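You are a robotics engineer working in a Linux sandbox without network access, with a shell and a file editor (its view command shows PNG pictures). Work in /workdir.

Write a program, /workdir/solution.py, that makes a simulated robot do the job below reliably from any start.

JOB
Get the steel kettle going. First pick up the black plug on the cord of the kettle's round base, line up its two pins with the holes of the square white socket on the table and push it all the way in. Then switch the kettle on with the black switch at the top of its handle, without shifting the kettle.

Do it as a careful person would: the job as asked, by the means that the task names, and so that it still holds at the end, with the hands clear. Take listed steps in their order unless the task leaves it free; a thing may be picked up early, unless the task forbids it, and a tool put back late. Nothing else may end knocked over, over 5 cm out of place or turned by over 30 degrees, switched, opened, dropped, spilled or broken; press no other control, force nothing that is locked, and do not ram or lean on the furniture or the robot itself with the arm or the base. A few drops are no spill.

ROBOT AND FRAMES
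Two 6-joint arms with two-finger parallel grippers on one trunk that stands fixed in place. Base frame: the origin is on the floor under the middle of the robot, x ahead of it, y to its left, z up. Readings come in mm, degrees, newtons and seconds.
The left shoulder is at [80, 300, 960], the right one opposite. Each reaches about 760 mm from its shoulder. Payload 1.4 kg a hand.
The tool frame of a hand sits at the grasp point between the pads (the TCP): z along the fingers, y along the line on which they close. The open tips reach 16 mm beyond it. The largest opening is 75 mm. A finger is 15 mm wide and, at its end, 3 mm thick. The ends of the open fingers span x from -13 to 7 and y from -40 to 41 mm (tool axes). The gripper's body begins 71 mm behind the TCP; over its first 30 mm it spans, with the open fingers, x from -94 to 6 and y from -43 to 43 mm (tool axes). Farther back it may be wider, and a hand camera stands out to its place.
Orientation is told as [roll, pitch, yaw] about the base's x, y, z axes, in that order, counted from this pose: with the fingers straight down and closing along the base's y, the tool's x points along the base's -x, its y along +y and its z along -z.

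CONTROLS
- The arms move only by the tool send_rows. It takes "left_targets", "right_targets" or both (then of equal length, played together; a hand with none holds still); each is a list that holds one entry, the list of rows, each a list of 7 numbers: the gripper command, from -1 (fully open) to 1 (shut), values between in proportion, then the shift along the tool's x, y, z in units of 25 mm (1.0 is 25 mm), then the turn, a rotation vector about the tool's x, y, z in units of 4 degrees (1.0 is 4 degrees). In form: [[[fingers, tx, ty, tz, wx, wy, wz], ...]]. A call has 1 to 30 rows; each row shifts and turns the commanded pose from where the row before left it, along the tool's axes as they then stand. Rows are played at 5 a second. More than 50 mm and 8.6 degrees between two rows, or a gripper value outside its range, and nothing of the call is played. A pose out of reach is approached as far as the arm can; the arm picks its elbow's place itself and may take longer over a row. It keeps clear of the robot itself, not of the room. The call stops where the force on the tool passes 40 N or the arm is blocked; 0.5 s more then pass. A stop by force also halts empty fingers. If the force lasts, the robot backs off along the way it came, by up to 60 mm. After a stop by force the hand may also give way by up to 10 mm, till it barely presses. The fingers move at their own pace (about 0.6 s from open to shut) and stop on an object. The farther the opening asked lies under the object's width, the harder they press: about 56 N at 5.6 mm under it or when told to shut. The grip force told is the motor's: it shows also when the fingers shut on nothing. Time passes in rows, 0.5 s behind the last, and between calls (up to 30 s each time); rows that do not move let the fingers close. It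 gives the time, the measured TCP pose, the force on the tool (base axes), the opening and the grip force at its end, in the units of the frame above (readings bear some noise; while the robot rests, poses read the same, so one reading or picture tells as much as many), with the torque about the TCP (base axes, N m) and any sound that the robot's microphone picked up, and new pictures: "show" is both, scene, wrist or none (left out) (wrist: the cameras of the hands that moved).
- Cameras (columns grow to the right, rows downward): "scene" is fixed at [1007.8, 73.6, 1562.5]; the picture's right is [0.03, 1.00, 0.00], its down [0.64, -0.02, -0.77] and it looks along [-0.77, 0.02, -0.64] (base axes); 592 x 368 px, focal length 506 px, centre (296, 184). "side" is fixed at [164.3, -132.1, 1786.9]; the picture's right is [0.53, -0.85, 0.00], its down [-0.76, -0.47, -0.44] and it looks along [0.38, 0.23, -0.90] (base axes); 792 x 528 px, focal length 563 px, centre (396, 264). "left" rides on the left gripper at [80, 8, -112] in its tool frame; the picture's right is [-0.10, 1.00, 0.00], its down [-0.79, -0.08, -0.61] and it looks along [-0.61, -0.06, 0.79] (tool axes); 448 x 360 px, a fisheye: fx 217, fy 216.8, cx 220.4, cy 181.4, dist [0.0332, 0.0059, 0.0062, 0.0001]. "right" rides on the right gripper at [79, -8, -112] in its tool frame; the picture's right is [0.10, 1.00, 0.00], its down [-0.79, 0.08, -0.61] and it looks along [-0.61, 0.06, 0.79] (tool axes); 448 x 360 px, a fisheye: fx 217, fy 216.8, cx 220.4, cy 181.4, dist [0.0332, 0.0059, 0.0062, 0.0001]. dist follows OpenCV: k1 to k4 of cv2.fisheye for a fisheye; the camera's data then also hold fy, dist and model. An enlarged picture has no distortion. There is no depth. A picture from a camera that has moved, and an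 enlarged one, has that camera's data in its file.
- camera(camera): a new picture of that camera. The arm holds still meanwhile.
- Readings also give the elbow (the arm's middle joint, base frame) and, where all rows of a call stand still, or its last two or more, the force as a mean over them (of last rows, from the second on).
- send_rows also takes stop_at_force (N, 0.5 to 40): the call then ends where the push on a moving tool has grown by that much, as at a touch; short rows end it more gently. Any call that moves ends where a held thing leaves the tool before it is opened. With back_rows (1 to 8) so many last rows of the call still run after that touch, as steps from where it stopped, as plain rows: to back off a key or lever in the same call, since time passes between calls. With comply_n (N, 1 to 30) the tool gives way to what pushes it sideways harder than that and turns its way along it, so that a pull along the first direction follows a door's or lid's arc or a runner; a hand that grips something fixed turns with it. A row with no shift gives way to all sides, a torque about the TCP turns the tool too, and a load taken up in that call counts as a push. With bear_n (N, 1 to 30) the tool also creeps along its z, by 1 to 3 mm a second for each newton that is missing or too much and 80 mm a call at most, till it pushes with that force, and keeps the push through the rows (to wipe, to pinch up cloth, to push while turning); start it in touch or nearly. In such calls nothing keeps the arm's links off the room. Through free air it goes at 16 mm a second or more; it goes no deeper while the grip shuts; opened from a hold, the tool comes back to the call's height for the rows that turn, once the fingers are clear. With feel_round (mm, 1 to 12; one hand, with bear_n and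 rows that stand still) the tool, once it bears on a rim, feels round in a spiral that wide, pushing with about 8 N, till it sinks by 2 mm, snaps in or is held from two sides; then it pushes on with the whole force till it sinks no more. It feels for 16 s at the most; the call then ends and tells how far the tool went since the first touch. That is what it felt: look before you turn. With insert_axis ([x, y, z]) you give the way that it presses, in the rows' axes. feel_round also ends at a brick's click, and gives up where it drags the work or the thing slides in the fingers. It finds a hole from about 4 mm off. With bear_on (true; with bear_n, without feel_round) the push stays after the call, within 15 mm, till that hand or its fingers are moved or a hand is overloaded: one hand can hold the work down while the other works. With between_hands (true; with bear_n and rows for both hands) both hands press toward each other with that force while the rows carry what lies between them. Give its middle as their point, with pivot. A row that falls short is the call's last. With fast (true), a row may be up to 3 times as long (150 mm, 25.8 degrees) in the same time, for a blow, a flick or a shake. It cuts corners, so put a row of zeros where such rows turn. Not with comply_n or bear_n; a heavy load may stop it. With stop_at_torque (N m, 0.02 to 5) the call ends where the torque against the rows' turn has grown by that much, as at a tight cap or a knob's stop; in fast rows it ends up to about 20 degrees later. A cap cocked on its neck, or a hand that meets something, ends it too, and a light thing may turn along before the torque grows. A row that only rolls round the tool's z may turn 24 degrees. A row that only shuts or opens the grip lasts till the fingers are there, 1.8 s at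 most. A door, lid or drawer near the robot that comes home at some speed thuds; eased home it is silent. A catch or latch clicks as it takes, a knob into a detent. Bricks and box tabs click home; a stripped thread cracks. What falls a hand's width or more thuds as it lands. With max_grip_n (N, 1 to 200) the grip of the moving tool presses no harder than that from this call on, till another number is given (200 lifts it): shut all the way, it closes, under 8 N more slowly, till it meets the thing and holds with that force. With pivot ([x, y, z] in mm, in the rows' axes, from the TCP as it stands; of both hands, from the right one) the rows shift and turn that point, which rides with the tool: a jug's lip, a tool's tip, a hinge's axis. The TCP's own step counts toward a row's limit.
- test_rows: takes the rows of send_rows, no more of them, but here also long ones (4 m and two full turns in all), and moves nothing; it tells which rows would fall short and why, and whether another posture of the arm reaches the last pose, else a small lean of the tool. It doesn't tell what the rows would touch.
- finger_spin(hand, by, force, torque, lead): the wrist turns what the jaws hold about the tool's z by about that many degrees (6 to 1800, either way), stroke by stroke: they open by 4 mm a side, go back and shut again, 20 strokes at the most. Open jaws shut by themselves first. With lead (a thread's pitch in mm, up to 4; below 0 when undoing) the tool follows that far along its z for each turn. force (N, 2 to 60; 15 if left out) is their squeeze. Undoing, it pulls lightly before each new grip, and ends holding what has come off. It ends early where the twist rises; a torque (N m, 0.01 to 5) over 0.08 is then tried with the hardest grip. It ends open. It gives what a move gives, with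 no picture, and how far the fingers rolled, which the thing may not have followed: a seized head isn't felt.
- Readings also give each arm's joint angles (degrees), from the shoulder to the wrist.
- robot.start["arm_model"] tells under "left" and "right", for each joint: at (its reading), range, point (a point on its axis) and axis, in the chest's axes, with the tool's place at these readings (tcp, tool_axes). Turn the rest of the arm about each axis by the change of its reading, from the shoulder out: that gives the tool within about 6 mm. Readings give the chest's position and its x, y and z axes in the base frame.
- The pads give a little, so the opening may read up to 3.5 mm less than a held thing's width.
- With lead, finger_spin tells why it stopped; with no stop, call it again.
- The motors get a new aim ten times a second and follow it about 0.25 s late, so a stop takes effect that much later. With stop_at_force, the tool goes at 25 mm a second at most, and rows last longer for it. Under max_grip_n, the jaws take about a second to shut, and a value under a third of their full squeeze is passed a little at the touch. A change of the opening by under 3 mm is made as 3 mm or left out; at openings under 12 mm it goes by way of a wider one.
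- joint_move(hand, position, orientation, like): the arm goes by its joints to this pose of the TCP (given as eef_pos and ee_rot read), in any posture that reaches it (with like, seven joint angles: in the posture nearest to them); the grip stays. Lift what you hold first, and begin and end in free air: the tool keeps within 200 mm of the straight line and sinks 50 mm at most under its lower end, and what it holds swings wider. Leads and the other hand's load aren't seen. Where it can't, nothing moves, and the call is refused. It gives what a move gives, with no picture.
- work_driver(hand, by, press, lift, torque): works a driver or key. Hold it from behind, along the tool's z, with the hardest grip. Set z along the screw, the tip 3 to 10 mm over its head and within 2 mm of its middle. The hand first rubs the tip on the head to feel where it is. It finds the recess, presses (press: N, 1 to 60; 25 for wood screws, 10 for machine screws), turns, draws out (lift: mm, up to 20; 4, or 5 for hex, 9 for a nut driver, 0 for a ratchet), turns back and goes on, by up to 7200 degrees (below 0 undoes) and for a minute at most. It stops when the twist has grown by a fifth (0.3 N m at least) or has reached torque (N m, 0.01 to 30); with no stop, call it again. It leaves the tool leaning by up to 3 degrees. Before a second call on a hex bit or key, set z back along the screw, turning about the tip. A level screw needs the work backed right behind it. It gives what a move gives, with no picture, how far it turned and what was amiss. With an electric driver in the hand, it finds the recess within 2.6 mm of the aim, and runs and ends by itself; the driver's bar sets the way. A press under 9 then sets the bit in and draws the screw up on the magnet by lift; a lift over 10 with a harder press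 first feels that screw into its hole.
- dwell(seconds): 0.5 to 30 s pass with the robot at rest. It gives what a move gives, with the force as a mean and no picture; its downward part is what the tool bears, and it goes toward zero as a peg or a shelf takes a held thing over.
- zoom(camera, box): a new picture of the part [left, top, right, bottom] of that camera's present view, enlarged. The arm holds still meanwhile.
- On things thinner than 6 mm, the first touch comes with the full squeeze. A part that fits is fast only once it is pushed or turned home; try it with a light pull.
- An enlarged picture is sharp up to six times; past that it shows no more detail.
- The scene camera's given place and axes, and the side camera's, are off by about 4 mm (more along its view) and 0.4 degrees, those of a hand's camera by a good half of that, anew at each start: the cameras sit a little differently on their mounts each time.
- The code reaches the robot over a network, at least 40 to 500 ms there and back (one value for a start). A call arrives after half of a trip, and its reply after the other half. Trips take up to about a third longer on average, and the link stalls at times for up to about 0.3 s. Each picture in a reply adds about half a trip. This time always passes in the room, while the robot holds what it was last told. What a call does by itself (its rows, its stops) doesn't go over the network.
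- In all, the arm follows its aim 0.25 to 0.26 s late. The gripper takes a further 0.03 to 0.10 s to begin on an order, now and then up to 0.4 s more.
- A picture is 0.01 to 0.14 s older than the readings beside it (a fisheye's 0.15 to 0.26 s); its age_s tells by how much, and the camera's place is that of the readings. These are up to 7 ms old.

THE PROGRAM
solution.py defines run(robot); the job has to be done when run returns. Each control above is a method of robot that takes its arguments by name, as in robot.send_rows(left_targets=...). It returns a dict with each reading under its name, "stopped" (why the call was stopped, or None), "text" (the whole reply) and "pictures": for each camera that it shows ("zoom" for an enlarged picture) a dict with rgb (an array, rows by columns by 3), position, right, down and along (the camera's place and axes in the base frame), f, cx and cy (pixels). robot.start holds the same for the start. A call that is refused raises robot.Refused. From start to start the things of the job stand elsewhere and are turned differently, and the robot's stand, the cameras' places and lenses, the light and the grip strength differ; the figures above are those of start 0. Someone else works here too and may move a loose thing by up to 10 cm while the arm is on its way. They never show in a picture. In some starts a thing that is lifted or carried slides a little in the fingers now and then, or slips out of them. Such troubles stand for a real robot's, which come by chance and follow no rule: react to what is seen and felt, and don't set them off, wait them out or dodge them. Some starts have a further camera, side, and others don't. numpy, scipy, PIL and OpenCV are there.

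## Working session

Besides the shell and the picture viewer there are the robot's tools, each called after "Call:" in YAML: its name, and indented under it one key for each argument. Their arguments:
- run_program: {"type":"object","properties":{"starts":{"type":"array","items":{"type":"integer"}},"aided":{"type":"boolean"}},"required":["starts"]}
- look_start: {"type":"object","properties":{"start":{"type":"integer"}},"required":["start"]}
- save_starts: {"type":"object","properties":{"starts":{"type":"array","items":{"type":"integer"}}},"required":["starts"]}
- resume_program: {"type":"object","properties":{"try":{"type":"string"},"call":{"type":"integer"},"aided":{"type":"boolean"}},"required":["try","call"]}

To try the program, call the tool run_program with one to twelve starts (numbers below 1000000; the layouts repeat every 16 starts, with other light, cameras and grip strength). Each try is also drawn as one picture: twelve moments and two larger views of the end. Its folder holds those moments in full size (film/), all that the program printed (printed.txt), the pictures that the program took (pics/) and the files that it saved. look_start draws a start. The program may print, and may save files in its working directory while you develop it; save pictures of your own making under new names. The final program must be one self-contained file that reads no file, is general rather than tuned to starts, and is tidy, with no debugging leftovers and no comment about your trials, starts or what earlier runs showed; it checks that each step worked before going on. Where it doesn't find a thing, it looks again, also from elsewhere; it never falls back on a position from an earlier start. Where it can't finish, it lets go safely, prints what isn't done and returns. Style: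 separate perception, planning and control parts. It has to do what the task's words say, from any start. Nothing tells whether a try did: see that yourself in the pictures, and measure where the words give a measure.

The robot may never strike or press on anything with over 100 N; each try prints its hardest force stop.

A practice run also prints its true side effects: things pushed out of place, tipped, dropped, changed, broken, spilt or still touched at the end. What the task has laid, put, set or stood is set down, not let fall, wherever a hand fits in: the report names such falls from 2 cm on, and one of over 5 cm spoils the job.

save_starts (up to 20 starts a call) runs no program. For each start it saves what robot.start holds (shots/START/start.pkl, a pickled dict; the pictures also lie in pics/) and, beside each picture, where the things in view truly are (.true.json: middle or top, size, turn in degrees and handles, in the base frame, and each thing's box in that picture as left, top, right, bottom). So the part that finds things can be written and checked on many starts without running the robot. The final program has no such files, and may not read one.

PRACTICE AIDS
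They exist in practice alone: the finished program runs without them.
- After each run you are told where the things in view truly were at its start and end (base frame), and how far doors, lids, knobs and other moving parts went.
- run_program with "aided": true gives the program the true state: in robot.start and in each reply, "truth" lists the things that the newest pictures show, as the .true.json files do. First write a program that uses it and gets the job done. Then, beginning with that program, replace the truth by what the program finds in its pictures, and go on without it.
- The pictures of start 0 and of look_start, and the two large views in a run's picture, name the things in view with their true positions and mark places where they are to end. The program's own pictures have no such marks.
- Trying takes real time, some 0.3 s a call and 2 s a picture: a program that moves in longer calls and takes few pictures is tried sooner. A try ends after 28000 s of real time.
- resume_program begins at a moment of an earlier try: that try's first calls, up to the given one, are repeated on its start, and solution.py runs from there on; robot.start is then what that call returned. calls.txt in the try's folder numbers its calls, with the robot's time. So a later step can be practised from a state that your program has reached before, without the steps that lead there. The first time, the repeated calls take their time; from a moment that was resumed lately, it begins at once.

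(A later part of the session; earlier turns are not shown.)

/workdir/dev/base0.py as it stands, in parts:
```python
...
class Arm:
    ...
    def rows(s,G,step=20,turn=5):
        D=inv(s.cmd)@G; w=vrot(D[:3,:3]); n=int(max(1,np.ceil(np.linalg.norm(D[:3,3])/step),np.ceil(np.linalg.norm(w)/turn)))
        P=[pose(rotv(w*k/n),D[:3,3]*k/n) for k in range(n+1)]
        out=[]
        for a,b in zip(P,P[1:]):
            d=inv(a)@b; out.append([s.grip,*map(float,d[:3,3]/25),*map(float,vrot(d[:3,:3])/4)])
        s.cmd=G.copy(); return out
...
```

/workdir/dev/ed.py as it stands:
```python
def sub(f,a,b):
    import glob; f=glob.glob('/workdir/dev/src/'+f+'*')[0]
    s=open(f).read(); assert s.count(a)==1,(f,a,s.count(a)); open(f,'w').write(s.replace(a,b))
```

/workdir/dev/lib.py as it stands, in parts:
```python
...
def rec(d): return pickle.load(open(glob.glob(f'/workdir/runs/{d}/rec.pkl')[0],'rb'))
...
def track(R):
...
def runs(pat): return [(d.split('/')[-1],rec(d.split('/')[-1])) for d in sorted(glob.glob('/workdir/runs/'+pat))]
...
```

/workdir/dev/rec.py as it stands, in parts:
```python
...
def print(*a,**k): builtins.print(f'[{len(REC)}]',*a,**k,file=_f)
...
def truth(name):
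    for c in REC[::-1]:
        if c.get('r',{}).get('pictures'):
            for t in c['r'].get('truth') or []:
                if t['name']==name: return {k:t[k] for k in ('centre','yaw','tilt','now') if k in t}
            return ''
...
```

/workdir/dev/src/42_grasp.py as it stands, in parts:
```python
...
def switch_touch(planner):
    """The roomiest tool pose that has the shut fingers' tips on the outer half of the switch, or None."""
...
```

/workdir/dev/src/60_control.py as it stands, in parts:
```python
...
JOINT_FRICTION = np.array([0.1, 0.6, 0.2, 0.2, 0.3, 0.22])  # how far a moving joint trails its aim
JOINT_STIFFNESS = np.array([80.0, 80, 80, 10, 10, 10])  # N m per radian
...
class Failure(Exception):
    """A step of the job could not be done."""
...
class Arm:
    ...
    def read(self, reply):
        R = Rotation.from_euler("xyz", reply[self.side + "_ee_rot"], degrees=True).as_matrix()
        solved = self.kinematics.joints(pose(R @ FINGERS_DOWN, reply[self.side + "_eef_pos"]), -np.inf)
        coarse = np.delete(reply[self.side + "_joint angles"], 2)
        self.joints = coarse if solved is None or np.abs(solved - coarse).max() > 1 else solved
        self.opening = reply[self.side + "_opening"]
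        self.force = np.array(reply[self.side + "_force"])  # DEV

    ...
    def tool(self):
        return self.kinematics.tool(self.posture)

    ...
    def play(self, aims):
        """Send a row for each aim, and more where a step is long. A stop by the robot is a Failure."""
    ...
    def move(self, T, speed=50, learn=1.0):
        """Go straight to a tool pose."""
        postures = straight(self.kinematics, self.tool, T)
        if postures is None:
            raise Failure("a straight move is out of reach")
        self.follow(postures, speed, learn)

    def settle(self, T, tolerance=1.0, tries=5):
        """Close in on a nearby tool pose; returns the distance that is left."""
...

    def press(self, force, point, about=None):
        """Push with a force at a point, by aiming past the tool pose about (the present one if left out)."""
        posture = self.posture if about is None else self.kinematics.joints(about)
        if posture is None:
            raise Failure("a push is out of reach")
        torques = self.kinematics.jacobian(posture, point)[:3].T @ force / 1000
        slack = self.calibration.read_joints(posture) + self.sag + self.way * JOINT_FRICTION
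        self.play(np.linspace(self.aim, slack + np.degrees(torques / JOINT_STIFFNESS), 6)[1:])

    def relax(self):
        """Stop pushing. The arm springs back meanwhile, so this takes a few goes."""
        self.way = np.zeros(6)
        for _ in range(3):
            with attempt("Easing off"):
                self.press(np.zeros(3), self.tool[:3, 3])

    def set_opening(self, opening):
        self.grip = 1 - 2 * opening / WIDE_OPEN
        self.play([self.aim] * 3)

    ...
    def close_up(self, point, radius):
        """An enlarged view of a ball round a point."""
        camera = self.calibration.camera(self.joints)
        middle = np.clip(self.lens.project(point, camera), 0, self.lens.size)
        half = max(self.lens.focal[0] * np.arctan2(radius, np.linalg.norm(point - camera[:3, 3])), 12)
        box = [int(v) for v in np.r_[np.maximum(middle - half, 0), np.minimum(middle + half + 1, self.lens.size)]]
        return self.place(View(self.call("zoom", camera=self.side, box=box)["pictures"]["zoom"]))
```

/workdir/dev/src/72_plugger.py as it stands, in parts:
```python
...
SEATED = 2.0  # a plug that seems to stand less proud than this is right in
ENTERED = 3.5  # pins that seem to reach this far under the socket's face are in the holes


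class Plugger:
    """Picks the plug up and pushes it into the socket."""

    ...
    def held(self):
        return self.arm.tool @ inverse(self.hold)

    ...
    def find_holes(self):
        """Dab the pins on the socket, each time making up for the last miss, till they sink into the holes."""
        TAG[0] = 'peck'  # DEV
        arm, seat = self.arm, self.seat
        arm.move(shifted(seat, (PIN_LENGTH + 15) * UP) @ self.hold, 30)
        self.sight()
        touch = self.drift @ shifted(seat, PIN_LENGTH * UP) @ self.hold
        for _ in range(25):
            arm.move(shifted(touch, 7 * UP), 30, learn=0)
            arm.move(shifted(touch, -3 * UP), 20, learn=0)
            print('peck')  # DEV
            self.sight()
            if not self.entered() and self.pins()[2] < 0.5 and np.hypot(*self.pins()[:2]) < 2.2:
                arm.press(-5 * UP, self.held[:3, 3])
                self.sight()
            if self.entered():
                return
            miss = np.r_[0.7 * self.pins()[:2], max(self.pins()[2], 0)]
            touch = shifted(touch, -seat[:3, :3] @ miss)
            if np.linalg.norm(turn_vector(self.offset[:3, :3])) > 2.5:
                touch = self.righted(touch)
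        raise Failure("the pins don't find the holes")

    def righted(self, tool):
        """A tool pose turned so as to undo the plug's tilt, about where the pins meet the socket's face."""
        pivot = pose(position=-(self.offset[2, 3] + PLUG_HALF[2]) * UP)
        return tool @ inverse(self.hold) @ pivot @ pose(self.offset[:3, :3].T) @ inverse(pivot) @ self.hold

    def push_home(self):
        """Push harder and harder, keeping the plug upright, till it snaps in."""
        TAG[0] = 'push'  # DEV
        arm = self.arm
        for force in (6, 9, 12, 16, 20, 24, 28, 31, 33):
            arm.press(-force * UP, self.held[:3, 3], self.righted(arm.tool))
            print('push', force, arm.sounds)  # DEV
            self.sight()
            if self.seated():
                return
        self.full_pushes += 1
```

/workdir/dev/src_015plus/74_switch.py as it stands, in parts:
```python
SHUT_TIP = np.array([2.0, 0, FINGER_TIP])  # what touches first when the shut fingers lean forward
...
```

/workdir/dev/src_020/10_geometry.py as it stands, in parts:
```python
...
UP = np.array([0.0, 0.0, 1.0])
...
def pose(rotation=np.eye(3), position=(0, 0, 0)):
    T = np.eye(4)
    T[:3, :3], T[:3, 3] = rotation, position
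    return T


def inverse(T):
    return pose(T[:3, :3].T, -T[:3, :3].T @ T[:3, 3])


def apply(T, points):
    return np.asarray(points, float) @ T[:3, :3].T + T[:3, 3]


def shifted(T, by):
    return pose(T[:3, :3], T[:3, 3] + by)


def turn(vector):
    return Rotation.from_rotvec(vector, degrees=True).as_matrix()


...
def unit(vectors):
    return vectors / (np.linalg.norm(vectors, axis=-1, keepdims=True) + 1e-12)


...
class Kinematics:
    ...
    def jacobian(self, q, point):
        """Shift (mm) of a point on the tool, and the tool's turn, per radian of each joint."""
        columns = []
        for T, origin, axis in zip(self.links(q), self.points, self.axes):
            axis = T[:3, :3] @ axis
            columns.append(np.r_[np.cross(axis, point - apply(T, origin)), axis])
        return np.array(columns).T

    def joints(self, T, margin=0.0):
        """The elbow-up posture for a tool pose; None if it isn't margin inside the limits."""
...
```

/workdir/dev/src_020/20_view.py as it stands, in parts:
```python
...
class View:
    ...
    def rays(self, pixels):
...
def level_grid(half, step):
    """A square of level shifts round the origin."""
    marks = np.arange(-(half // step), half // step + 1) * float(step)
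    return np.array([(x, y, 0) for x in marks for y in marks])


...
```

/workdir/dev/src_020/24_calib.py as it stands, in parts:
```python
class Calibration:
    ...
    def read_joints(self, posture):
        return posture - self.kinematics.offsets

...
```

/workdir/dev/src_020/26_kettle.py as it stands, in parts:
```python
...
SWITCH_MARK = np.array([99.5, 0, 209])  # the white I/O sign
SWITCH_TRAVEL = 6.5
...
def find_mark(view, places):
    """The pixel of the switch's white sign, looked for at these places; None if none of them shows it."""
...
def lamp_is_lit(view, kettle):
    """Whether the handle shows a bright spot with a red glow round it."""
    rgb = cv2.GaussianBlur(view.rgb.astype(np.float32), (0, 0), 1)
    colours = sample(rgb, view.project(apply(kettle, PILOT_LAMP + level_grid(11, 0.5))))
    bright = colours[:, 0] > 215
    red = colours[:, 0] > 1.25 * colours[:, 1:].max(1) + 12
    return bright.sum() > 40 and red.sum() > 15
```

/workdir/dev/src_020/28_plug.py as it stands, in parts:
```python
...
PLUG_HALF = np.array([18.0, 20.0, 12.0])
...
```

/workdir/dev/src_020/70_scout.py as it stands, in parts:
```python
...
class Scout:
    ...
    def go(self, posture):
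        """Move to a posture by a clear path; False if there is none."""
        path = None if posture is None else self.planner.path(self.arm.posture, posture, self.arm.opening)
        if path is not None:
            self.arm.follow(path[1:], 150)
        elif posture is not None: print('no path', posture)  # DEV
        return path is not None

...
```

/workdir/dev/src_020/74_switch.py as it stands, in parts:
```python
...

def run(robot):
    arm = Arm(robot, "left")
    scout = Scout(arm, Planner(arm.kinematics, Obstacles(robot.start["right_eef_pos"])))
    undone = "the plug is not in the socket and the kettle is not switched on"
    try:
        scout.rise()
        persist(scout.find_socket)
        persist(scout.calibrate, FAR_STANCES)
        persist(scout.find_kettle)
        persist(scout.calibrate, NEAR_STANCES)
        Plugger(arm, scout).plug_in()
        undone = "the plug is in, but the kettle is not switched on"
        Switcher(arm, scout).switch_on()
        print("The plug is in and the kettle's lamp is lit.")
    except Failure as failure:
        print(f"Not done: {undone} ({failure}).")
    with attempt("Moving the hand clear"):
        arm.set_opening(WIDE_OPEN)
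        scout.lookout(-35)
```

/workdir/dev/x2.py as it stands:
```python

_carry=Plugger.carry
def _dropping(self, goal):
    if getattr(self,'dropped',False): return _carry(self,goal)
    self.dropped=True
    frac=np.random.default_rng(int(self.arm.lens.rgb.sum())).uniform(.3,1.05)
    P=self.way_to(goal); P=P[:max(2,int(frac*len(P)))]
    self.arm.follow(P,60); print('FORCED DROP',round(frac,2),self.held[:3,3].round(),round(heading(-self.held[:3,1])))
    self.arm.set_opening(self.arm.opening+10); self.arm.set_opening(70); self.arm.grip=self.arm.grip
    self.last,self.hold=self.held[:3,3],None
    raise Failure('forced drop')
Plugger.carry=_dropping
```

```bash
cd /workdir/dev && grep -h -A3 "push" ../runs/021_start238/log.txt | grep -E "push|sight|refit" | sed "s/refit.*'centre'//" | paste - - - | tr -s ' \t' ' ' | cut -c1-170 | sed -n '1,27p;37,45p;64,72p'; echo; grep -E "press|mark shift|broke" ../runs/021_start232/log.txt | tr -s ' ' | cut -c1-130
```

```text
[98] push 6 [99] : [502.0, -7.0, 769.0], 'yaw': -135.0, 'tilt': 1} [99] sight [ 0.3 0. -9.5] [-0.5 0.2 -0. ] F [-5. 5. 4.]
[100] push 9 [101] : [502.0, -7.0, 765.0], 'yaw': -135.0, 'tilt': 1} [101] sight [ 0.4 0.1 -13.1] [-0.1 0. 0.3] F [ 3. -2. 10.]
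[102] push 12 [103] : [502.0, -7.0, 765.0], 'yaw': -135.0, 'tilt': 1} [103] sight [ 0.4 -0. -13.4] [-0.1 0.3 0.1] F [-0. 1. 12.]
[104] push 16 [105] : [502.0, -7.0, 765.0], 'yaw': -135.0, 'tilt': 1} [105] sight [ 0.1 0.6 -14. ] [ 0.5 0.6 -0.3] F [-2. 3. 17.]
[106] push 20 [107] : [502.0, -7.0, 765.0], 'yaw': -135.0, 'tilt': 1} [107] sight [ 0.3 0.3 -14.1] [-0.3 0.2 0.2] F [-0. 1. 21.]
[108] push 24 [109] : [502.0, -7.0, 765.0], 'yaw': -135.0, 'tilt': 1} [109] sight [ 0.2 0. -14. ] [-0.5 0.4 0.3] F [-2. 1. 24.]
[110] push 28 [111] : [502.0, -7.0, 764.0], 'yaw': -135.0, 'tilt': 1} [111] sight [ 0.5 -0.2 -14. ] [-0.2 0.4 0.5] F [ 1. -1. 27.]
[112] push 31 [113] : [502.0, -7.0, 764.0], 'yaw': -135.0, 'tilt': 1} [113] sight [ -0. 0.2 -14.3] [0.3 0.8 0.3] F [-4. 3. 31.]
[114] push 33 [115] : [502.0, -7.0, 764.0], 'yaw': -135.0, 'tilt': 1} [115] sight [ 0.4 0.2 -14.3] [ 0.3 0.1 -0. ] F [-4. 2. 33.]
[138] push 6 [139] : [502.0, -7.0, 765.0], 'yaw': -135.0, 'tilt': 1} [139] sight [ -0.2 1.3 -13.9] [0.3 1.2 0.1] F [-2. 2. 9.]
[140] push 9 [141] : [502.0, -7.0, 765.0], 'yaw': -135.0, 'tilt': 1} [141] sight [ -0.3 0.8 -13.9] [0.1 0.8 0. ] F [-1. 0. 11.]
[142] push 12 [143] : [502.0, -7.0, 765.0], 'yaw': -135.0, 'tilt': 1} [143] sight [ -0.2 1.3 -14.3] [-0. 0.3 -0. ] F [-2. 1. 14.]
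[144] push 16 [145] : [502.0, -7.0, 765.0], 'yaw': -135.0, 'tilt': 1} [145] sight [ -0.2 0.5 -14.4] [-0.4 0.4 -0.2] F [ 0. -1. 19.]
[146] push 20 [147] : [502.0, -7.0, 765.0], 'yaw': -135.0, 'tilt': 0} [147] sight [ -0.3 0.7 -14.6] [-0.1 0.4 -0.1] F [ 0. -0. 21.]
[148] push 24 [149] : [502.0, -7.0, 765.0], 'yaw': -135.0, 'tilt': 0} [149] sight [ -0.3 1.4 -14.8] [ 0.4 0.4 -0. ] F [-1. 0. 26.]
[150] push 28 [151] : [502.0, -7.0, 764.0], 'yaw': -135.0, 'tilt': 1} [151] sight [ -0.1 0.5 -14.6] [-0.4 -0.2 -0. ] F [-1. -0. 29.]
[152] push 31 [153] : [502.0, -7.0, 764.0], 'yaw': -135.0, 'tilt': 0} [153] sight [ -0.2 1.3 -15. ] [0.3 0.2 0.1] F [-4. 1. 32.]
[154] push 33 [155] : [502.0, -7.0, 764.0], 'yaw': -135.0, 'tilt': 0} [155] sight [ -0.3 1. -14.9] [-0. 0.4 -0.2] F [-4. 3. 34.]
[178] push 6 [179] : [502.0, -7.0, 765.0], 'yaw': -135.0, 'tilt': 1} [179] sight [ -0.3 1.2 -13.8] [0.1 0.3 0.1] F [ 4. -3. 5.]
[180] push 9 [181] : [502.0, -7.0, 765.0], 'yaw': -135.0, 'tilt': 0} [181] sight [ -0.2 0.9 -13.9] [0. 0.2 0. ] F [ 1. -0. 7.]
[182] push 12 [183] : [502.0, -7.0, 765.0], 'yaw': -135.0, 'tilt': 0} [183] sight [ -0.3 0.1 -13.7] [-0.3 0.5 0.4] F [-2. 2. 11.]
[184] push 16 [185] : [502.0, -7.0, 765.0], 'yaw': -135.0, 'tilt': 0} [185] sight [ -0.3 1. -14.4] [0.5 0.5 0.2] F [ 1. -2. 16.]
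[186] push 20 [187] : [502.0, -7.0, 765.0], 'yaw': -135.0, 'tilt': 0} [187] sight [ -0.3 0.5 -14.4] [-0.1 0.6 0.1] F [ 1. -1. 18.]
[188] push 24 [189] : [502.0, -7.0, 765.0], 'yaw': -135.0, 'tilt': 0} [189] sight [ -0.3 0.9 -14.6] [ 0.5 0.6 -0.1] F [ 2. -1. 23.]
[190] push 28 [191] : [502.0, -7.0, 765.0], 'yaw': -135.0, 'tilt': 0} [191] sight [ -0.2 1.4 -14.8] [ 0.5 0.5 -0.1] F [-0. 0. 25.]
[192] push 31 [193] : [502.0, -7.0, 765.0], 'yaw': -135.0, 'tilt': 0} [193] sight [ -0.4 0.9 -14.8] [-0.1 0.5 0. ] F [ 0. -1. 29.]
[194] push 33 [195] : [502.0, -7.0, 764.0], 'yaw': -135.0, 'tilt': 0} [195] sight [ -0.3 0.8 -14.9] [-0.3 0.4 0.4] F [ 5. -4. 33.]
[259] push 6 [260] : [502.0, -7.0, 764.0], 'yaw': -135.0, 'tilt': 0} [260] sight [ 0.2 0. -14.4] [-0.2 -0.8 -0.2] F [ 8. -6. 4.]
[261] push 9 [262] : [502.0, -7.0, 764.0], 'yaw': -135.0, 'tilt': 0} [262] sight [ 0.3 1.1 -14.8] [ 0.7 -0.6 -0. ] F [-1. 1. 8.]
[263] push 12 [264] : [502.0, -7.0, 764.0], 'yaw': -135.0, 'tilt': 0} [264] sight [ 0.2 0.1 -14.4] [-0.1 -0.4 0. ] F [-2. 2. 10.]
[265] push 16 [266] : [502.0, -7.0, 764.0], 'yaw': -135.0, 'tilt': 0} [266] sight [ 0.2 0.5 -14.8] [ 0.2 -0.3 0.2] F [ 1. 0. 13.]
[267] push 20 [268] : [502.0, -7.0, 764.0], 'yaw': -135.0, 'tilt': 0} [268] sight [ 0. 0.5 -14.9] [0.4 0.1 0.1] F [ 1. 0. 16.]
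[269] push 24 [270] : [502.0, -7.0, 764.0], 'yaw': -135.0, 'tilt': 0} [270] sight [ -0.1 0.9 -15.1] [0.4 0.4 0.1] F [ 0. -1. 20.]
[271] push 28 [272] : [502.0, -7.0, 764.0], 'yaw': -135.0, 'tilt': 0} [272] sight [ -0.3 0.9 -15.6] [0.2 0.5 0.2] F [ 0. -2. 24.]
[273] push 31 [274] : [502.0, -7.0, 764.0], 'yaw': -135.0, 'tilt': 0} [274] sight [ -0.2 1.1 -15.7] [ 0.2 0.4 -0. ] F [-3. 0. 27.]
[275] push 33 [276] : [502.0, -7.0, 764.0], 'yaw': -135.0, 'tilt': 0} [276] sight [ -0.2 0.7 -15.8] [ 0.2 0.2 -0.1] F [ 2. -3. 31.]
[377] push 6 [378] : [502.0, -7.0, 765.0], 'yaw': -135.0, 'tilt': 1} [378] sight [ 0. 0.1 -13.8] [-0.7 -0.6 0.2] F [ 5. -3. 8.]
[379] push 9 [380] : [502.0, -7.0, 765.0], 'yaw': -135.0, 'tilt': 1} [380] sight [ 0.1 1.5 -14.3] [ 1.1 -0.5 -0.1] F [-0. 0. 10.]
[381] push 12 [382] : [502.0, -7.0, 765.0], 'yaw': -135.0, 'tilt': 1} [382] sight [ 0. 1. -14.3] [ 0.1 -0.5 -0. ] F [-5. 3. 14.]
[383] push 16 [384] : [502.0, -7.0, 764.0], 'yaw': -135.0, 'tilt': 1} [384] sight [ -0.2 -0.1 -14.7] [-0.7 0.2 0.2] F [-1. -1. 16.]
[385] push 20 [386] : [502.0, -7.0, 764.0], 'yaw': -135.0, 'tilt': 1} [386] sight [ -0.1 1. -15.8] [ 0.8 0.1 -0. ] F [ 2. -0. 22.]
[387] push 24 snap [388] : [502.0, -7.0, 760.0], 'yaw': -135.0, 'tilt': 0} [388] sight [ 0.1 0.9 -19.6] [ 0.3 -0.3 -0.1] F [-2. 2. 25.]

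[52] Plugging in broke off: stopped in row 7 (left hand): the held thing left the tool; the commanded pose is now the measured one
[125] mark shift [ 1.49 -0.41 1.42]
[130] mark shift [-0.06 -0.78 0.38]
[132] mark shift [-0.09 -0.4 0.14]
[137] press 2 [-3.04 1.87 0.09] [ 0.8 -0.8 0. ] {'centre': [508.0, 270.0, 922.0], 'now': -0.0}
[139] press 2 [-6.77 2.57 -1.82] [1.1 0.7 1. ] {'centre': [508.0, 270.0, 922.0], 'now': -0.0}
[141] press 3 [-11.9 4.37 -6.57] [ 1.6 -0.3 2.9] {'centre': [508.0, 270.0, 922.0], 'now': 0.1}
[143] press 4 [-16.23 5.18 -9.06] [2.4 0.5 3.1] {'centre': [508.0, 270.0, 922.0], 'now': 0.2}
[145] press 5 [-21.58 7.37 -11.71] [ 3.7 -0.5 5.6] {'centre': [508.0, 270.0, 922.0], 'now': 0.1}
[147] press 7 [-22.8 8.07 -12.57] [ 0.4 -0.3 5.7] {'centre': [508.0, 270.0, 922.0], 'now': -0.0}
[149] press 9 [-23.21 8.47 -12.85] [ 3.1 -0.4 8.1] {'centre': [508.0, 270.0, 922.0], 'now': -0.0}
[151] press 11 [-24.31 8.37 -13.62] [-4.1 -1.8 8. ] {'centre': [508.0, 270.0, 922.0], 'now': -0.0}
[153] press 14 [-24.81 8.68 -14.1 ] [ 3.3 -1.6 13.7] {'centre': [508.0, 270.0, 922.0], 'now': -0.0}
[155] press 17 [-25.22 9.08 -14.79] [ 2.8 -2.3 16.4] {'centre': [508.0, 270.0, 922.0], 'now': -0.0}
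[157] press 20 [-25.42 9.48 -15.48] [ 0.9 -1.6 18.2] {'centre': [508.0, 270.0, 922.0], 'now': -0.0}
[159] press 24 [-27.32 9.88 -17.62] [ 0.3 -2.6 20.4] {'centre': [508.0, 270.0, 922.0], 'now': -0.0}
[161] press 28 [-27.61 10.09 -22.48] [ 1. -2.4 23.7] {'centre': [508.0, 271.0, 922.0], 'now': -0.0}
[182] mark shift [ 1.3 -0.44 1.29]
[184] mark shift [0.07 0.11 0.01]
[186] mark shift [-0.22 -0.44 0.03]
[190] press 2 [-6.84 -0.3 -3.1 ] [-2.5 0.8 0.1] {'centre': [508.0, 271.0, 922.0], 'now': -0.0}
[192] press 2 [-6.94 0.6 -3.51] [5.5 0. 2.6] {'centre': [508.0, 271.0, 922.0], 'now': 0.1}
[194] press 3 [-7.43 1.68 -4.23] [-5.1 -0.9 -1. ] {'centre': [508.0, 271.0, 922.0], 'now': 0.1}
[196] press 4 [-7.63 1.78 -4.44] [ 3.4 -1. 3.9] {'centre': [508.0, 271.0, 922.0], 'now': 0.2}
[198] press 5 [-7.72 1.98 -4.75] [ 0.9 -0.9 3.9] {'centre': [508.0, 271.0, 922.0], 'now': 0.3}
[200] press 7 [-7.71 2.18 -5.07] [ 5.1 -0.3 8.5] {'centre': [508.0, 271.0, 922.0], 'now': 0.5}
[202] press 9 [-8.6 2.38 -5.88] [-2.7 0. 6.5] {'centre': [508.0, 271.0, 922.0], 'now': 0.6}
[204] press 11 [-9.18 2.58 -6.22] [ 3.4 -1.4 10.5] {'centre': [508.0, 271.0, 921.0], 'now': 0.7}
[206] press 14 [-16.94 -0.24 -15.64] [-2.7 -2.8 8.1] {'centre': [507.0, 272.0, 917.0], 'now': 12.0}
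```

```bash
cd /workdir/dev && cat > t.py <<'E'
from lib import *
import sys
for d,R in runs('02[01]_*'):
    K,L=track(R); rows=[[] for _ in range(6)]
    ok=lambda i: 'follow' in R['calls'][i]['who'] and R['calls'][i]['tag'] in('take','switch') and not R['calls'][i]['r']['stopped']
    for a,b,c in zip(L,L[1:],L[2:]):
        if ok(b[0]) and ok(c[0]) and np.abs(c[3]-b[3]).max()<8:
            for j in range(6):
                u,v=b[3][j]-a[3][j],c[3][j]-b[3][j]
                if u*v<0 and min(abs(u),abs(v))>.08: rows[j].append(np.sign(v)*((c[2]-c[3])[j]-(b[2]-b[3])[j])/2)
    print(d[9:],' | '.join(' '.join(f'{x:.2f}' for x in r[:6]) for r in rows))
R=rec('021_*232'); K,L=track(R)
for i,tag,aim,q in L:
    if 121<=i<=146 or 180<=i<=192: print(i,R['calls'][i]['who'][-5:-2],q.round(2),(aim-q).round(2))
E
python t.py
```

```text
224 0.06 -0.00 -0.07 -0.00 | -0.25 0.05 0.82 | -1.80 -1.90 -1.45 -0.28 0.55 0.59 | -0.77 -0.29 0.65 0.47 0.63 1.14 | 0.23 0.40 | 0.17 -0.02 0.07 0.14 0.38 -0.14
225 0.05 | 0.80 0.65 |  | -0.00 0.08 | 0.15 | 0.12
226 0.02 | 0.18 0.22 | 0.27 |  | 0.30 0.32 | 0.23 0.29 -0.04 0.16
227  | 0.62 | 0.12 0.32 0.21 0.28 | 0.07 -0.03 0.16 0.22 0.25 0.45 | -0.00 0.02 0.00 0.11 | 0.07 0.18
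228  |  |  | 0.24 0.26 | 0.16 0.03 | 0.08 0.15
229 -0.02 0.05 0.07 0.05 -0.07 | 0.19 0.59 0.50 0.65 0.61 -0.01 | 0.27 0.23 -0.17 0.30 0.32 0.22 | 0.21 0.16 0.02 0.07 -0.05 0.24 | 0.40 0.21 0.19 0.18 0.23 0.29 | 0.23 0.24 0.13 0.03 0.17
230 -0.01 |  | 0.70 1.00 | -0.12 | 0.22 | 0.31 0.49 0.08
231 -0.01 | 0.45 0.20 |  |  | 0.13 0.10 0.32 0.07 | 0.12 0.14 0.08
232 0.19 0.26 | 0.66 0.42 | 0.25 | 0.27 0.08 0.18 | 0.26 0.20 0.18 0.18 0.16 0.28 | 0.40 0.15
233 0.28 0.12 0.21 | 0.93 | 0.52 |  | 0.42 0.30 0.38 | 0.30 0.36 0.12
234 0.07 0.01 -0.03 | 0.25 0.14 | 0.32 0.14 | 0.26 | 0.13 0.13 | 0.26 0.27 0.08 0.05
235 0.16 |  | 0.32 0.26 |  |  | 0.12
236  | -0.11 0.57 | 0.27 0.00 0.38 | -0.09 0.35 | 0.46 0.06 | 0.34 -0.13 -0.13 0.15
237 0.17 -0.01 -0.09 -0.04 |  | 0.14 0.57 | 0.17 0.03 0.39 | 0.11 0.00 0.16 | 0.26 0.12 0.30
238 0.16 0.12 0.06 -0.01 | 0.59 | 0.30 0.19 0.62 -0.22 0.80 0.76 | 0.28 0.35 0.47 0.70 0.55 0.75 | 0.33 0.47 0.13 0.01 | 0.26 0.27 0.20 -0.19 0.19 0.05
239 0.32 0.04 |  | 0.24 0.17 | 0.28 -0.07 | 0.32 0.33 0.13 | 0.14
122 ['press', 'go', 'follow'] [  2.45  25.34  70.91  58.59  79.79 -17.72] [-0.12  1.11 -1.01  0.11 -0.27 -0.35]
123 ['switch_on', 'press', 'set_opening'] [  2.49  25.66  70.79  58.58  79.84 -17.99] [-0.16  0.79 -0.89  0.12 -0.32 -0.08]
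125 ['settle', 'move', 'follow'] [  2.3   26.43  74.32  54.57  79.64 -18.38] [-0.34  0.71  0.06 -0.06 -0.41 -0.17]
126 ['settle', 'move', 'follow'] [  2.04  26.35  74.65  54.33  79.29 -18.26] [-0.18 -0.6   0.06  0.09 -0.12  0.13]
127 ['settle', 'move', 'follow'] [  2.01  26.23  74.89  54.21  79.59 -18.28] [-0.09 -0.64 -0.02  0.35  0.24  0.3 ]
128 ['settle', 'move', 'follow'] [  2.11  26.15  74.96  54.43  79.59 -18.05] [-0.08 -0.66 -0.04  0.52 -0.    0.1 ]
130 ['settle', 'move', 'follow'] [  2.18  25.83  77.58  52.14  79.57 -18.08] [ 0.01 -0.5  -0.32  0.15 -0.08  0.06]
132 ['settle', 'move', 'follow'] [  2.16  25.9   78.33  51.47  79.41 -18.12] [ 0.12 -0.19 -0.29 -0.08  0.09  0.2 ]
133 ['settle', 'move', 'follow'] [  2.21  25.9   78.35  51.33  79.49 -18.06] [ 0.12 -0.17 -0.52 -0.04  0.44  0.21]
134 ['press', 'move', 'follow'] [  2.24  25.95  78.76  50.32  79.81 -17.85] [ 0.11 -0.08  0.51 -0.43  0.17  0.01]
135 ['switch_on', 'press', 'press'] [  2.23  25.99  79.26  50.96  80.16 -17.85] [ 0.05  0.54 -0.3   0.39  0.39  0.19]
137 ['switch_on', 'press', 'press'] [  2.22  25.98  79.51  51.59  80.35 -17.71] [ 0.04  0.57 -0.07  0.33  0.53  0.04]
139 ['switch_on', 'press', 'press'] [  2.21  26.06  80.21  52.1   80.93 -17.53] [ 0.01  0.78 -0.29  0.88  0.32 -0.02]
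141 ['switch_on', 'press', 'press'] [  2.21  26.13  80.49  52.84  81.17 -17.38] [-0.02  1.08  0.36  0.99  0.78  0.01]
143 ['switch_on', 'press', 'press'] [  2.07  26.32  80.6   54.    81.55 -17.21] [ 0.08  1.24  0.75  0.86  0.79 -0.05]
145 ['switch_on', 'press', 'press'] [  2.04  26.38  80.65  54.22  81.79 -16.89] [-0.09  1.92  1.23  2.36  1.21 -0.23]
180 ['switch_on', 'press', 'set_opening'] [  2.15  25.9   70.89  58.21  79.61 -18.2 ] [-0.26  0.49 -0.18 -0.37 -0.46  0.01]
182 ['settle', 'move', 'follow'] [  1.99  25.98  75.22  53.93  79.23 -18.01] [-0.14  0.49  0.22 -0.3  -0.07  0.36]
184 ['settle', 'move', 'follow'] [  2.04  26.12  77.27  51.93  79.63 -17.99] [-0.11  0.33  0.46 -0.45  0.26  0.37]
186 ['settle', 'move', 'follow'] [  2.13  26.    78.32  51.11  79.91 -17.75] [-0.07 -0.52  0.48 -0.57  0.    0.22]
187 ['press', 'move', 'follow'] [  2.24  25.98  79.22  50.17  79.74 -17.63] [-0.2  -0.68  0.96 -1.05 -0.55 -0.15]
188 ['switch_on', 'press', 'press'] [  2.17  25.89  80.25  50.75  79.64 -17.74] [-0.06  0.02 -0.11 -0.08 -0.03  0.15]
190 ['switch_on', 'press', 'press'] [  2.08  25.73  80.59  50.44  79.71 -17.71] [-0.04  0.09  0.56  0.75 -0.19  0.01]
192 ['switch_on', 'press', 'press'] [  1.94  25.41  81.27  49.88  79.69 -17.81] [-0.02  0.56  0.46  1.46  0.08  0.12]
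```

```bash
cd /workdir/dev && python - <<'E'
from ed import *
s=open('src/60_control.py').read()
a=s.index('    def press(self'); b=s.index('    def relax(self')
s=s[:a]+'''    def press(self, force, point, tools):
        """Push with a force at a point, by aiming past each of some tool poses in turn."""
        aims = []
        for posture in (self.kinematics.joints(T, -np.inf) for T in tools):
            if posture is not None:
                torques = self.kinematics.jacobian(posture, point)[:3].T @ force / 1000
                slack = self.calibration.read_joints(posture) + self.sag + self.way * JOINT_FRICTION
                aims.append(slack + np.degrees(torques / JOINT_STIFFNESS))
        if not aims:
            raise Failure("a push is out of reach")
        self.play([*np.linspace(self.aim, aims[0], 6)[1:], *aims[1:]])

'''+s[b:]
s=s.replace('self.press(np.zeros(3), self.tool[:3, 3])','self.press(np.zeros(3), self.tool[:3, 3], [self.tool])')
open('src/60_control.py','w').write(s)
sub('72','''                arm.press(-5 * UP, self.held[:3, 3])''','''                arm.press(-5 * UP, self.held[:3, 3], [arm.tool])''')
sub('72','''    def righted(self, tool):
        """A tool pose turned so as to undo the plug's tilt, about where the pins meet the socket's face."""
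        pivot = pose(position=-(self.offset[2, 3] + PLUG_HALF[2]) * UP)
        return tool @ inverse(self.hold) @ pivot @ pose(self.offset[:3, :3].T) @ inverse(pivot) @ self.hold
''','''    def righted(self, tool, tilt=(0, 0, 0)):
        """A tool pose turned about where the pins meet the socket's face, so as to leave the plug only that tilt."""
        pivot = pose(position=-(self.offset[2, 3] + PLUG_HALF[2]) * UP)
        return tool @ inverse(self.hold) @ pivot @ pose(self.offset[:3, :3].T @ turn(tilt)) @ inverse(pivot) @ self.hold
''')
sub('72','''        """Push harder and harder, keeping the plug upright, till it snaps in."""''','''        """Push harder and harder till the plug snaps in, wiggling it so that the pins don't bind."""''')
sub('72','''            arm.press(-force * UP, self.held[:3, 3], self.righted(arm.tool))
''','''            tilts = WIGGLE if force > 12 else WIGGLE[-1:]
            arm.press(-force * UP, self.held[:3, 3], [self.righted(arm.tool, tilt) for tilt in tilts])
''')
sub('72','''ENTERED = 3.5  # pins that seem to reach this far under the socket's face are in the holes
''','''ENTERED = 3.5  # pins that seem to reach this far under the socket's face are in the holes

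# Tilts and twists of up to a degree that swell and die away again.
WIGGLE = [np.sin(a / 4) * np.array([np.cos(a), np.sin(a), np.sin(1.5 * a)]) for a in np.linspace(0, 4 * np.pi, 21)]
''')
s=open('src/74_switch.py').read()
a=s.index('    def press(self'); b=s.index('def run(robot')
s=s[:a]+'''    def approach(self):
        """Bring the shut fingers over the switch by sight, and return the tool pose that touches it."""
        TAG[0] = 'switch'  # DEV
        arm = self.arm
        touch = switch_touch(self.scout.planner)
        if touch is None or not self.scout.go(arm.kinematics.joints(shifted(touch, 40 * UP))):
            raise Failure("there is no way to the switch")
        arm.set_opening(0)
        mark = apply(self.things.kettle, SWITCH_MARK)
        for height in (20, 12, 9):
            view = arm.close_up(mark, 50)
            pixel = find_mark(view, mark + level_grid(12, 0.5))
            if pixel is None:
                raise Failure("the switch isn't where it should be")
            ray = view.rays(pixel)
            shift = view.position + ray * (ray @ (mark - view.position)) - mark
            print('   mark shift', shift)  # DEV
            mark, touch = mark + shift, shifted(touch, shift)
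            arm.settle(shifted(touch, height * UP), 2)
        return touch

    def miss(self, touch):
        return apply(self.arm.tool, SHUT_TIP) - apply(touch, SHUT_TIP)

    def land(self, touch):
        """Dab at the switch till the tips come down in the right place; returns the pose to aim at for that."""
        aimed = touch
        for _ in range(8):
            self.arm.move(aimed, 15, learn=0)
            miss = self.miss(touch) * (1, 1, 0)
            print('land', self.miss(touch).round(1))  # DEV
            if np.linalg.norm(miss) < 3:
                return aimed
            aimed = shifted(aimed, -0.7 * miss)
            self.arm.move(shifted(aimed, 10 * UP), 30, learn=0)
        raise Failure("the fingers don't come down on the switch")

    def press(self):
        """Press harder and harder till the lamp lights up or the switch has gone all the way."""
        arm, kettle = self.arm, self.things.kettle
        touch = self.approach()
        aimed = self.land(touch)
        way = -unit(UP + 0.15 * kettle[:3, 0])
        for force in (2, 3, 4, 5, 7, 9, 11, 14, 17, 20, 24, 28):
            arm.press(force * way, apply(arm.tool, SHUT_TIP), [shifted(aimed, min(self.miss(touch)[2], 0) * UP)])
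            view, miss = arm.close_up(apply(touch, SHUT_TIP), 65), self.miss(touch)
            print('press', force, miss.round(1), arm.force, truth('kettle switch'))  # DEV
            if lamp_is_lit(view, kettle) or -miss[2] > SWITCH_TRAVEL + 4 + 0.5 * force:
                return
            if np.hypot(*miss[:2]) > 6 + 0.35 * force:
                raise Failure("the fingers slid off the switch")


'''+s[b:]
open('src/74_switch.py','w').write(s)
E
./build.sh x2.py; python fits.py '021_*235' plug,take 120 230
```

```text
1766 ../solution.py
20
```

Call:
run_program:
  starts: [232,238]
  aided: true

```text
start 232: the program ran to its end; ended at 432 s after 196 calls; force stops 0; side effects: none; picture: runs/022_start232/film.png
truly, at the start (base frame, mm): kettle base plug middle [325.0, 227.0, 741.0], turned -177.0 degrees; socket middle [467.0, -42.0, 746.0], turned -135.0 degrees; kettle switch middle [508.0, 270.0, 922.0], turned to -0.0 degrees (shut 0.0, open 12.0); kettle lid middle [440.0, 338.0, 923.0], turned to -0.0 degrees (shut 0.0, open 85.0); steel kettle middle [454.0, 324.0, 831.0], turned -45.0 degrees; teaspoon middle [253.0, 284.0, 727.0], turned -129.0 degrees; kettle base cord middle [367.0, 209.0, 732.0]; kettle base middle [438.0, 339.0, 733.0], turned -135.0 degrees; sponge middle [202.0, 159.0, 736.0]; small purple bottle cap middle [499.0, 506.0, 786.0], turned -135.0 degrees; small purple bottle middle [499.0, 506.0, 755.0], turned -135.0 degrees; small blue stapler arm middle [633.0, 273.0, 741.0], turned to -0.0 degrees (shut 0.0, open 13.0); small blue stapler middle [633.0, 272.0, 730.0], turned -100.0 degrees; sugar box lid middle [598.0, 81.0, 786.0], turned -127.0 degrees; sugar box middle [598.0, 81.0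, 754.0], turned -127.0 degrees; black mesh pen cup middle [711.0, 194.0, 769.0], turned -135.0 degrees
truly, at the end (base frame, mm): kettle base plug middle [467.0, -43.0, 760.0], turned -135.0 degrees; socket middle [467.0, -42.0, 746.0], turned -135.0 degrees; kettle switch middle [507.0, 271.0, 917.0], turned to 12.0 degrees (shut 0.0, open 12.0); kettle lid middle [441.0, 338.0, 923.0], turned to -0.0 degrees (shut 0.0, open 85.0); sponge middle [202.0, 159.0, 736.0]; kettle base cord middle [435.0, 112.0, 732.0]; steel kettle middle [454.0, 324.0, 831.0], turned -45.0 degrees; teaspoon middle [253.0, 284.0, 727.0], turned -129.0 degrees; sugar box lid middle [598.0, 81.0, 786.0], turned -127.0 degrees; kettle base middle [439.0, 339.0, 733.0], turned -135.0 degrees; sugar box middle [598.0, 81.0, 754.0], turned -127.0 degrees
truly, parts that move: kettle switch turns from 0 (shut) to 12 (open) degrees: -0 at the start, -0 to 12 on the way, 12 at the end; kettle lid turns from 0 (shut) to 85 (open) degrees: -0 at the start, -0 to -0 on the way, -0 at the end; small blue stapler arm turns from 0 (shut) to 13 (open) degrees: -0 at the start, -0 to -0 on the way, -0 at the end

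start 238: the program ran to its end; ended at 264 s after 152 calls; force stops 0; side effects: none; picture: runs/022_start238/film.png
truly, at the start (base frame, mm): kettle base plug middle [394.0, 184.0, 741.0], turned 70.0 degrees; socket middle [502.0, -7.0, 746.0], turned -135.0 degrees; kettle switch middle [543.0, 305.0, 922.0], turned to -0.0 degrees (shut 0.0, open 12.0); teaspoon middle [288.0, 320.0, 727.0], turned -129.0 degrees; kettle lid middle [476.0, 374.0, 923.0], turned to -0.0 degrees (shut 0.0, open 85.0); sponge middle [237.0, 194.0, 736.0]; steel kettle middle [489.0, 359.0, 831.0], turned -45.0 degrees; kettle base middle [474.0, 375.0, 733.0], turned -135.0 degrees; kettle base cord middle [464.0, 192.0, 733.0]; small purple bottle cap middle [534.0, 541.0, 786.0], turned -135.0 degrees; small purple bottle middle [534.0, 541.0, 755.0], turned -135.0 degrees; sugar box lid middle [633.0, 117.0, 786.0], turned -127.0 degrees; small blue stapler arm middle [668.0, 308.0, 741.0], turned to -0.0 degrees (shut 0.0, open 13.0); small blue stapler middle [668.0, 308.0, 730.0], turned -100.0 degrees; sugar box middle [633.0, 117.0, 754.0], turned -127.0 degrees
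truly, at the end (base frame, mm): kettle base plug middle [502.0, -7.0, 760.0], turned -135.0 degrees; socket middle [502.0, -7.0, 746.0], turned -135.0 degrees; kettle switch middle [542.0, 306.0, 917.0], turned to 12.0 degrees (shut 0.0, open 12.0); sponge middle [237.0, 194.0, 736.0]; kettle lid middle [476.0, 374.0, 923.0], turned to -0.0 degrees (shut 0.0, open 85.0); kettle base cord middle [473.0, 152.0, 755.0]; teaspoon middle [288.0, 320.0, 727.0], turned -129.0 degrees; steel kettle middle [489.0, 359.0, 831.0], turned -45.0 degrees; sugar box lid middle [633.0, 117.0, 786.0], turned -127.0 degrees; kettle base middle [474.0, 375.0, 733.0], turned -135.0 degrees; sugar box middle [633.0, 117.0, 754.0], turned -127.0 degrees
truly, parts that move: kettle switch turns from 0 (shut) to 12 (open) degrees: -0 at the start, -0 to 12 on the way, 12 at the end; kettle lid turns from 0 (shut) to 85 (open) degrees: -0 at the start, -0 to -0 on the way, -0 at the end; small blue stapler arm turns from 0 (shut) to 13 (open) degrees: -0 at the start, -0 to -0 on the way, -0 at the end
```

View /workdir/out/a.png

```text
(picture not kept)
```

```bash
cd /workdir/dev && python sm.py '022_*'; grep -h -A3 "push" ../runs/022_*/log.txt | grep -E "push|sight|refit" | sed "s/refit.*'centre'//" | paste - - - | tr -s ' \t' ' ' | cut -c1-170 | head -24; grep -hE "press" ../runs/022_*/log.txt | tr -s ' ' | cut -c1-130
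```

```text
022_start232 | cal 5 | cal 8 | cand T v0.88 v0.96 | [40]G 0 lean 24 tilt 5 cord 93 | held 35.5 | [55]FORCED DROP 0.98 [451. -22. 816.] 133 | [57]X forced drop. | inspect 0.21 [-0.1 0. 1. ] | inspect 0.12 [0.3 -0. -5.6] | inspect 0.33 [-0.6 -0.1 2.7] | cand T v0.64 v0.53 v0.52 v0.66 v0.51 v0.53 T v0.53 v0.56 T v0.64 v0.58 v0.59 ..22 | [117]G 0 lean 24 tilt 13 cord 149 | held 35.3 | carried 134 | pecks 1 | push 20 snap sight [0.3 0.6 -19.4] [0.6 -0.1 0.1] | inspect 0.96 [0.1 -0. -0.1] | land [-0.1 0.2 2.1] | press 9 | [194]DONE | cpu 108.31734196400001
022_start238 | cal 6 | cal 9 | cand T v0.92 v0.89 | [42]G -180 lean 24 tilt 1 cord -21 | held 35.4 | [52]FORCED DROP 0.81 [410. 160. 813.] -7 | [54]X forced drop. | cand T v0.87 v0.92 | [70]G 55 lean 21 tilt 1 cord -3 | held 52.2 | carried 135 | pecks 2 | push 24 snap sight [0.7 0.8 -18.8] [0.7 -0.7 -0.3] | inspect 0.93 [0. 0.3 -0.1] | land [-0.5 -0.4 0.3] | press 5 | [150]DONE | cpu 16.048777358
[136] push 6 [137] : [467.0, -43.0, 772.0], 'yaw': -135.0, 'tilt': 0} [137] sight [ 0.2 0.1 -6.4] [0.4 0.1 0.2] F [-5. 2. 6.]
[138] push 9 [139] : [467.0, -43.0, 766.0], 'yaw': -135.0, 'tilt': 0} [139] sight [ 0.2 -0.7 -12.8] [-0.4 -0. 0.1] F [ 3. -4. 8.]
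[140] push 12 [141] : [466.0, -43.0, 765.0], 'yaw': -135.0, 'tilt': 0} [141] sight [ 0.2 -0.2 -13.9] [0.5 0.3 0. ] F [-4. 3. 11.]
[142] push 16 [143] : [467.0, -43.0, 761.0], 'yaw': -135.0, 'tilt': 0} [143] sight [ 0.2 -0.1 -17.4] [-0. 0. 0.] F [ 0. -1. 16.]
[144] push 20 snap [145] : [467.0, -43.0, 760.0], 'yaw': -135.0, 'tilt': 0} [145] sight [ 0.3 0.6 -19.4] [ 0.6 -0.1 0.1] F [ 2. -1. 21.]
[95] push 6 [96] : [502.0, -7.0, 773.0], 'yaw': -135.0, 'tilt': 1} [96] sight [ 0.6 0.7 -6.3] [ 0.3 -1. -0.1] F [ 8. -6. 3.]
[97] push 9 [98] : [502.0, -8.0, 771.0], 'yaw': -135.0, 'tilt': 1} [98] sight [-0. 0.5 -7.6] [-0.5 0.2 0.2] F [-4. 4. 4.]
[99] push 12 [100] : [502.0, -7.0, 766.0], 'yaw': -135.0, 'tilt': 1} [100] sight [ -0.1 1. -13.6] [ 0.3 -0.2 -0.5] F [ 1. -1. 8.]
[101] push 16 [102] : [502.0, -7.0, 765.0], 'yaw': -135.0, 'tilt': 1} [102] sight [ 0.3 0.9 -14.6] [-0.1 -0.7 -0.7] F [ 4. -3. 14.]
[103] push 20 [104] : [502.0, -7.0, 764.0], 'yaw': -135.0, 'tilt': 2} [104] sight [ -0.1 0.6 -15.4] [ 0. 0.6 -0.3] F [ 2. -2. 17.]
[105] push 24 snap [106] : [502.0, -7.0, 760.0], 'yaw': -135.0, 'tilt': 1} [106] sight [ 0.7 0.8 -18.8] [ 0.7 -0.7 -0.3] F [-1. 2. 20.]
[177] press 2 [-5. 1. -4.2] [ 1.1 -0.8 1.8] {'centre': [508.0, 270.0, 922.0], 'now': 0.1}
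[179] press 3 [-4.9 1.4 -4.6] [ 6.3 -0.5 5.4] {'centre': [508.0, 270.0, 922.0], 'now': 0.3}
[181] press 4 [-5. 1.9 -4.8] [-0.2 0.2 5.7] {'centre': [508.0, 270.0, 922.0], 'now': 0.4}
[183] press 5 [-5.1 1.5 -5.1] [-2.3 0.5 5.4] {'centre': [508.0, 270.0, 922.0], 'now': 0.4}
[185] press 7 [-5.3 2.2 -5.6] [1.7 0.1 7.2] {'centre': [508.0, 270.0, 922.0], 'now': 0.5}
[187] press 9 [ -6.3 2.9 -10.2] [-0.7 -0.6 7.7] {'centre': [507.0, 271.0, 917.0], 'now': 12.0}
[137] press 2 [-1.5 0.4 -0.2] [6.5 0.9 3.1] {'centre': [543.0, 305.0, 922.0], 'now': 0.4}
[139] press 3 [-2.7 1.1 -0.4] [ 2.3 -0.3 1.9] {'centre': [543.0, 305.0, 922.0], 'now': 0.2}
[141] press 4 [-3. 1.4 -0.7] [-3.1 -0.6 1. ] {'centre': [543.0, 305.0, 922.0], 'now': 0.2}
[143] press 5 [-6.1 2.5 -5.5] [-0.2 -1.2 2.6] {'centre': [542.0, 306.0, 917.0], 'now': 12.0}
```

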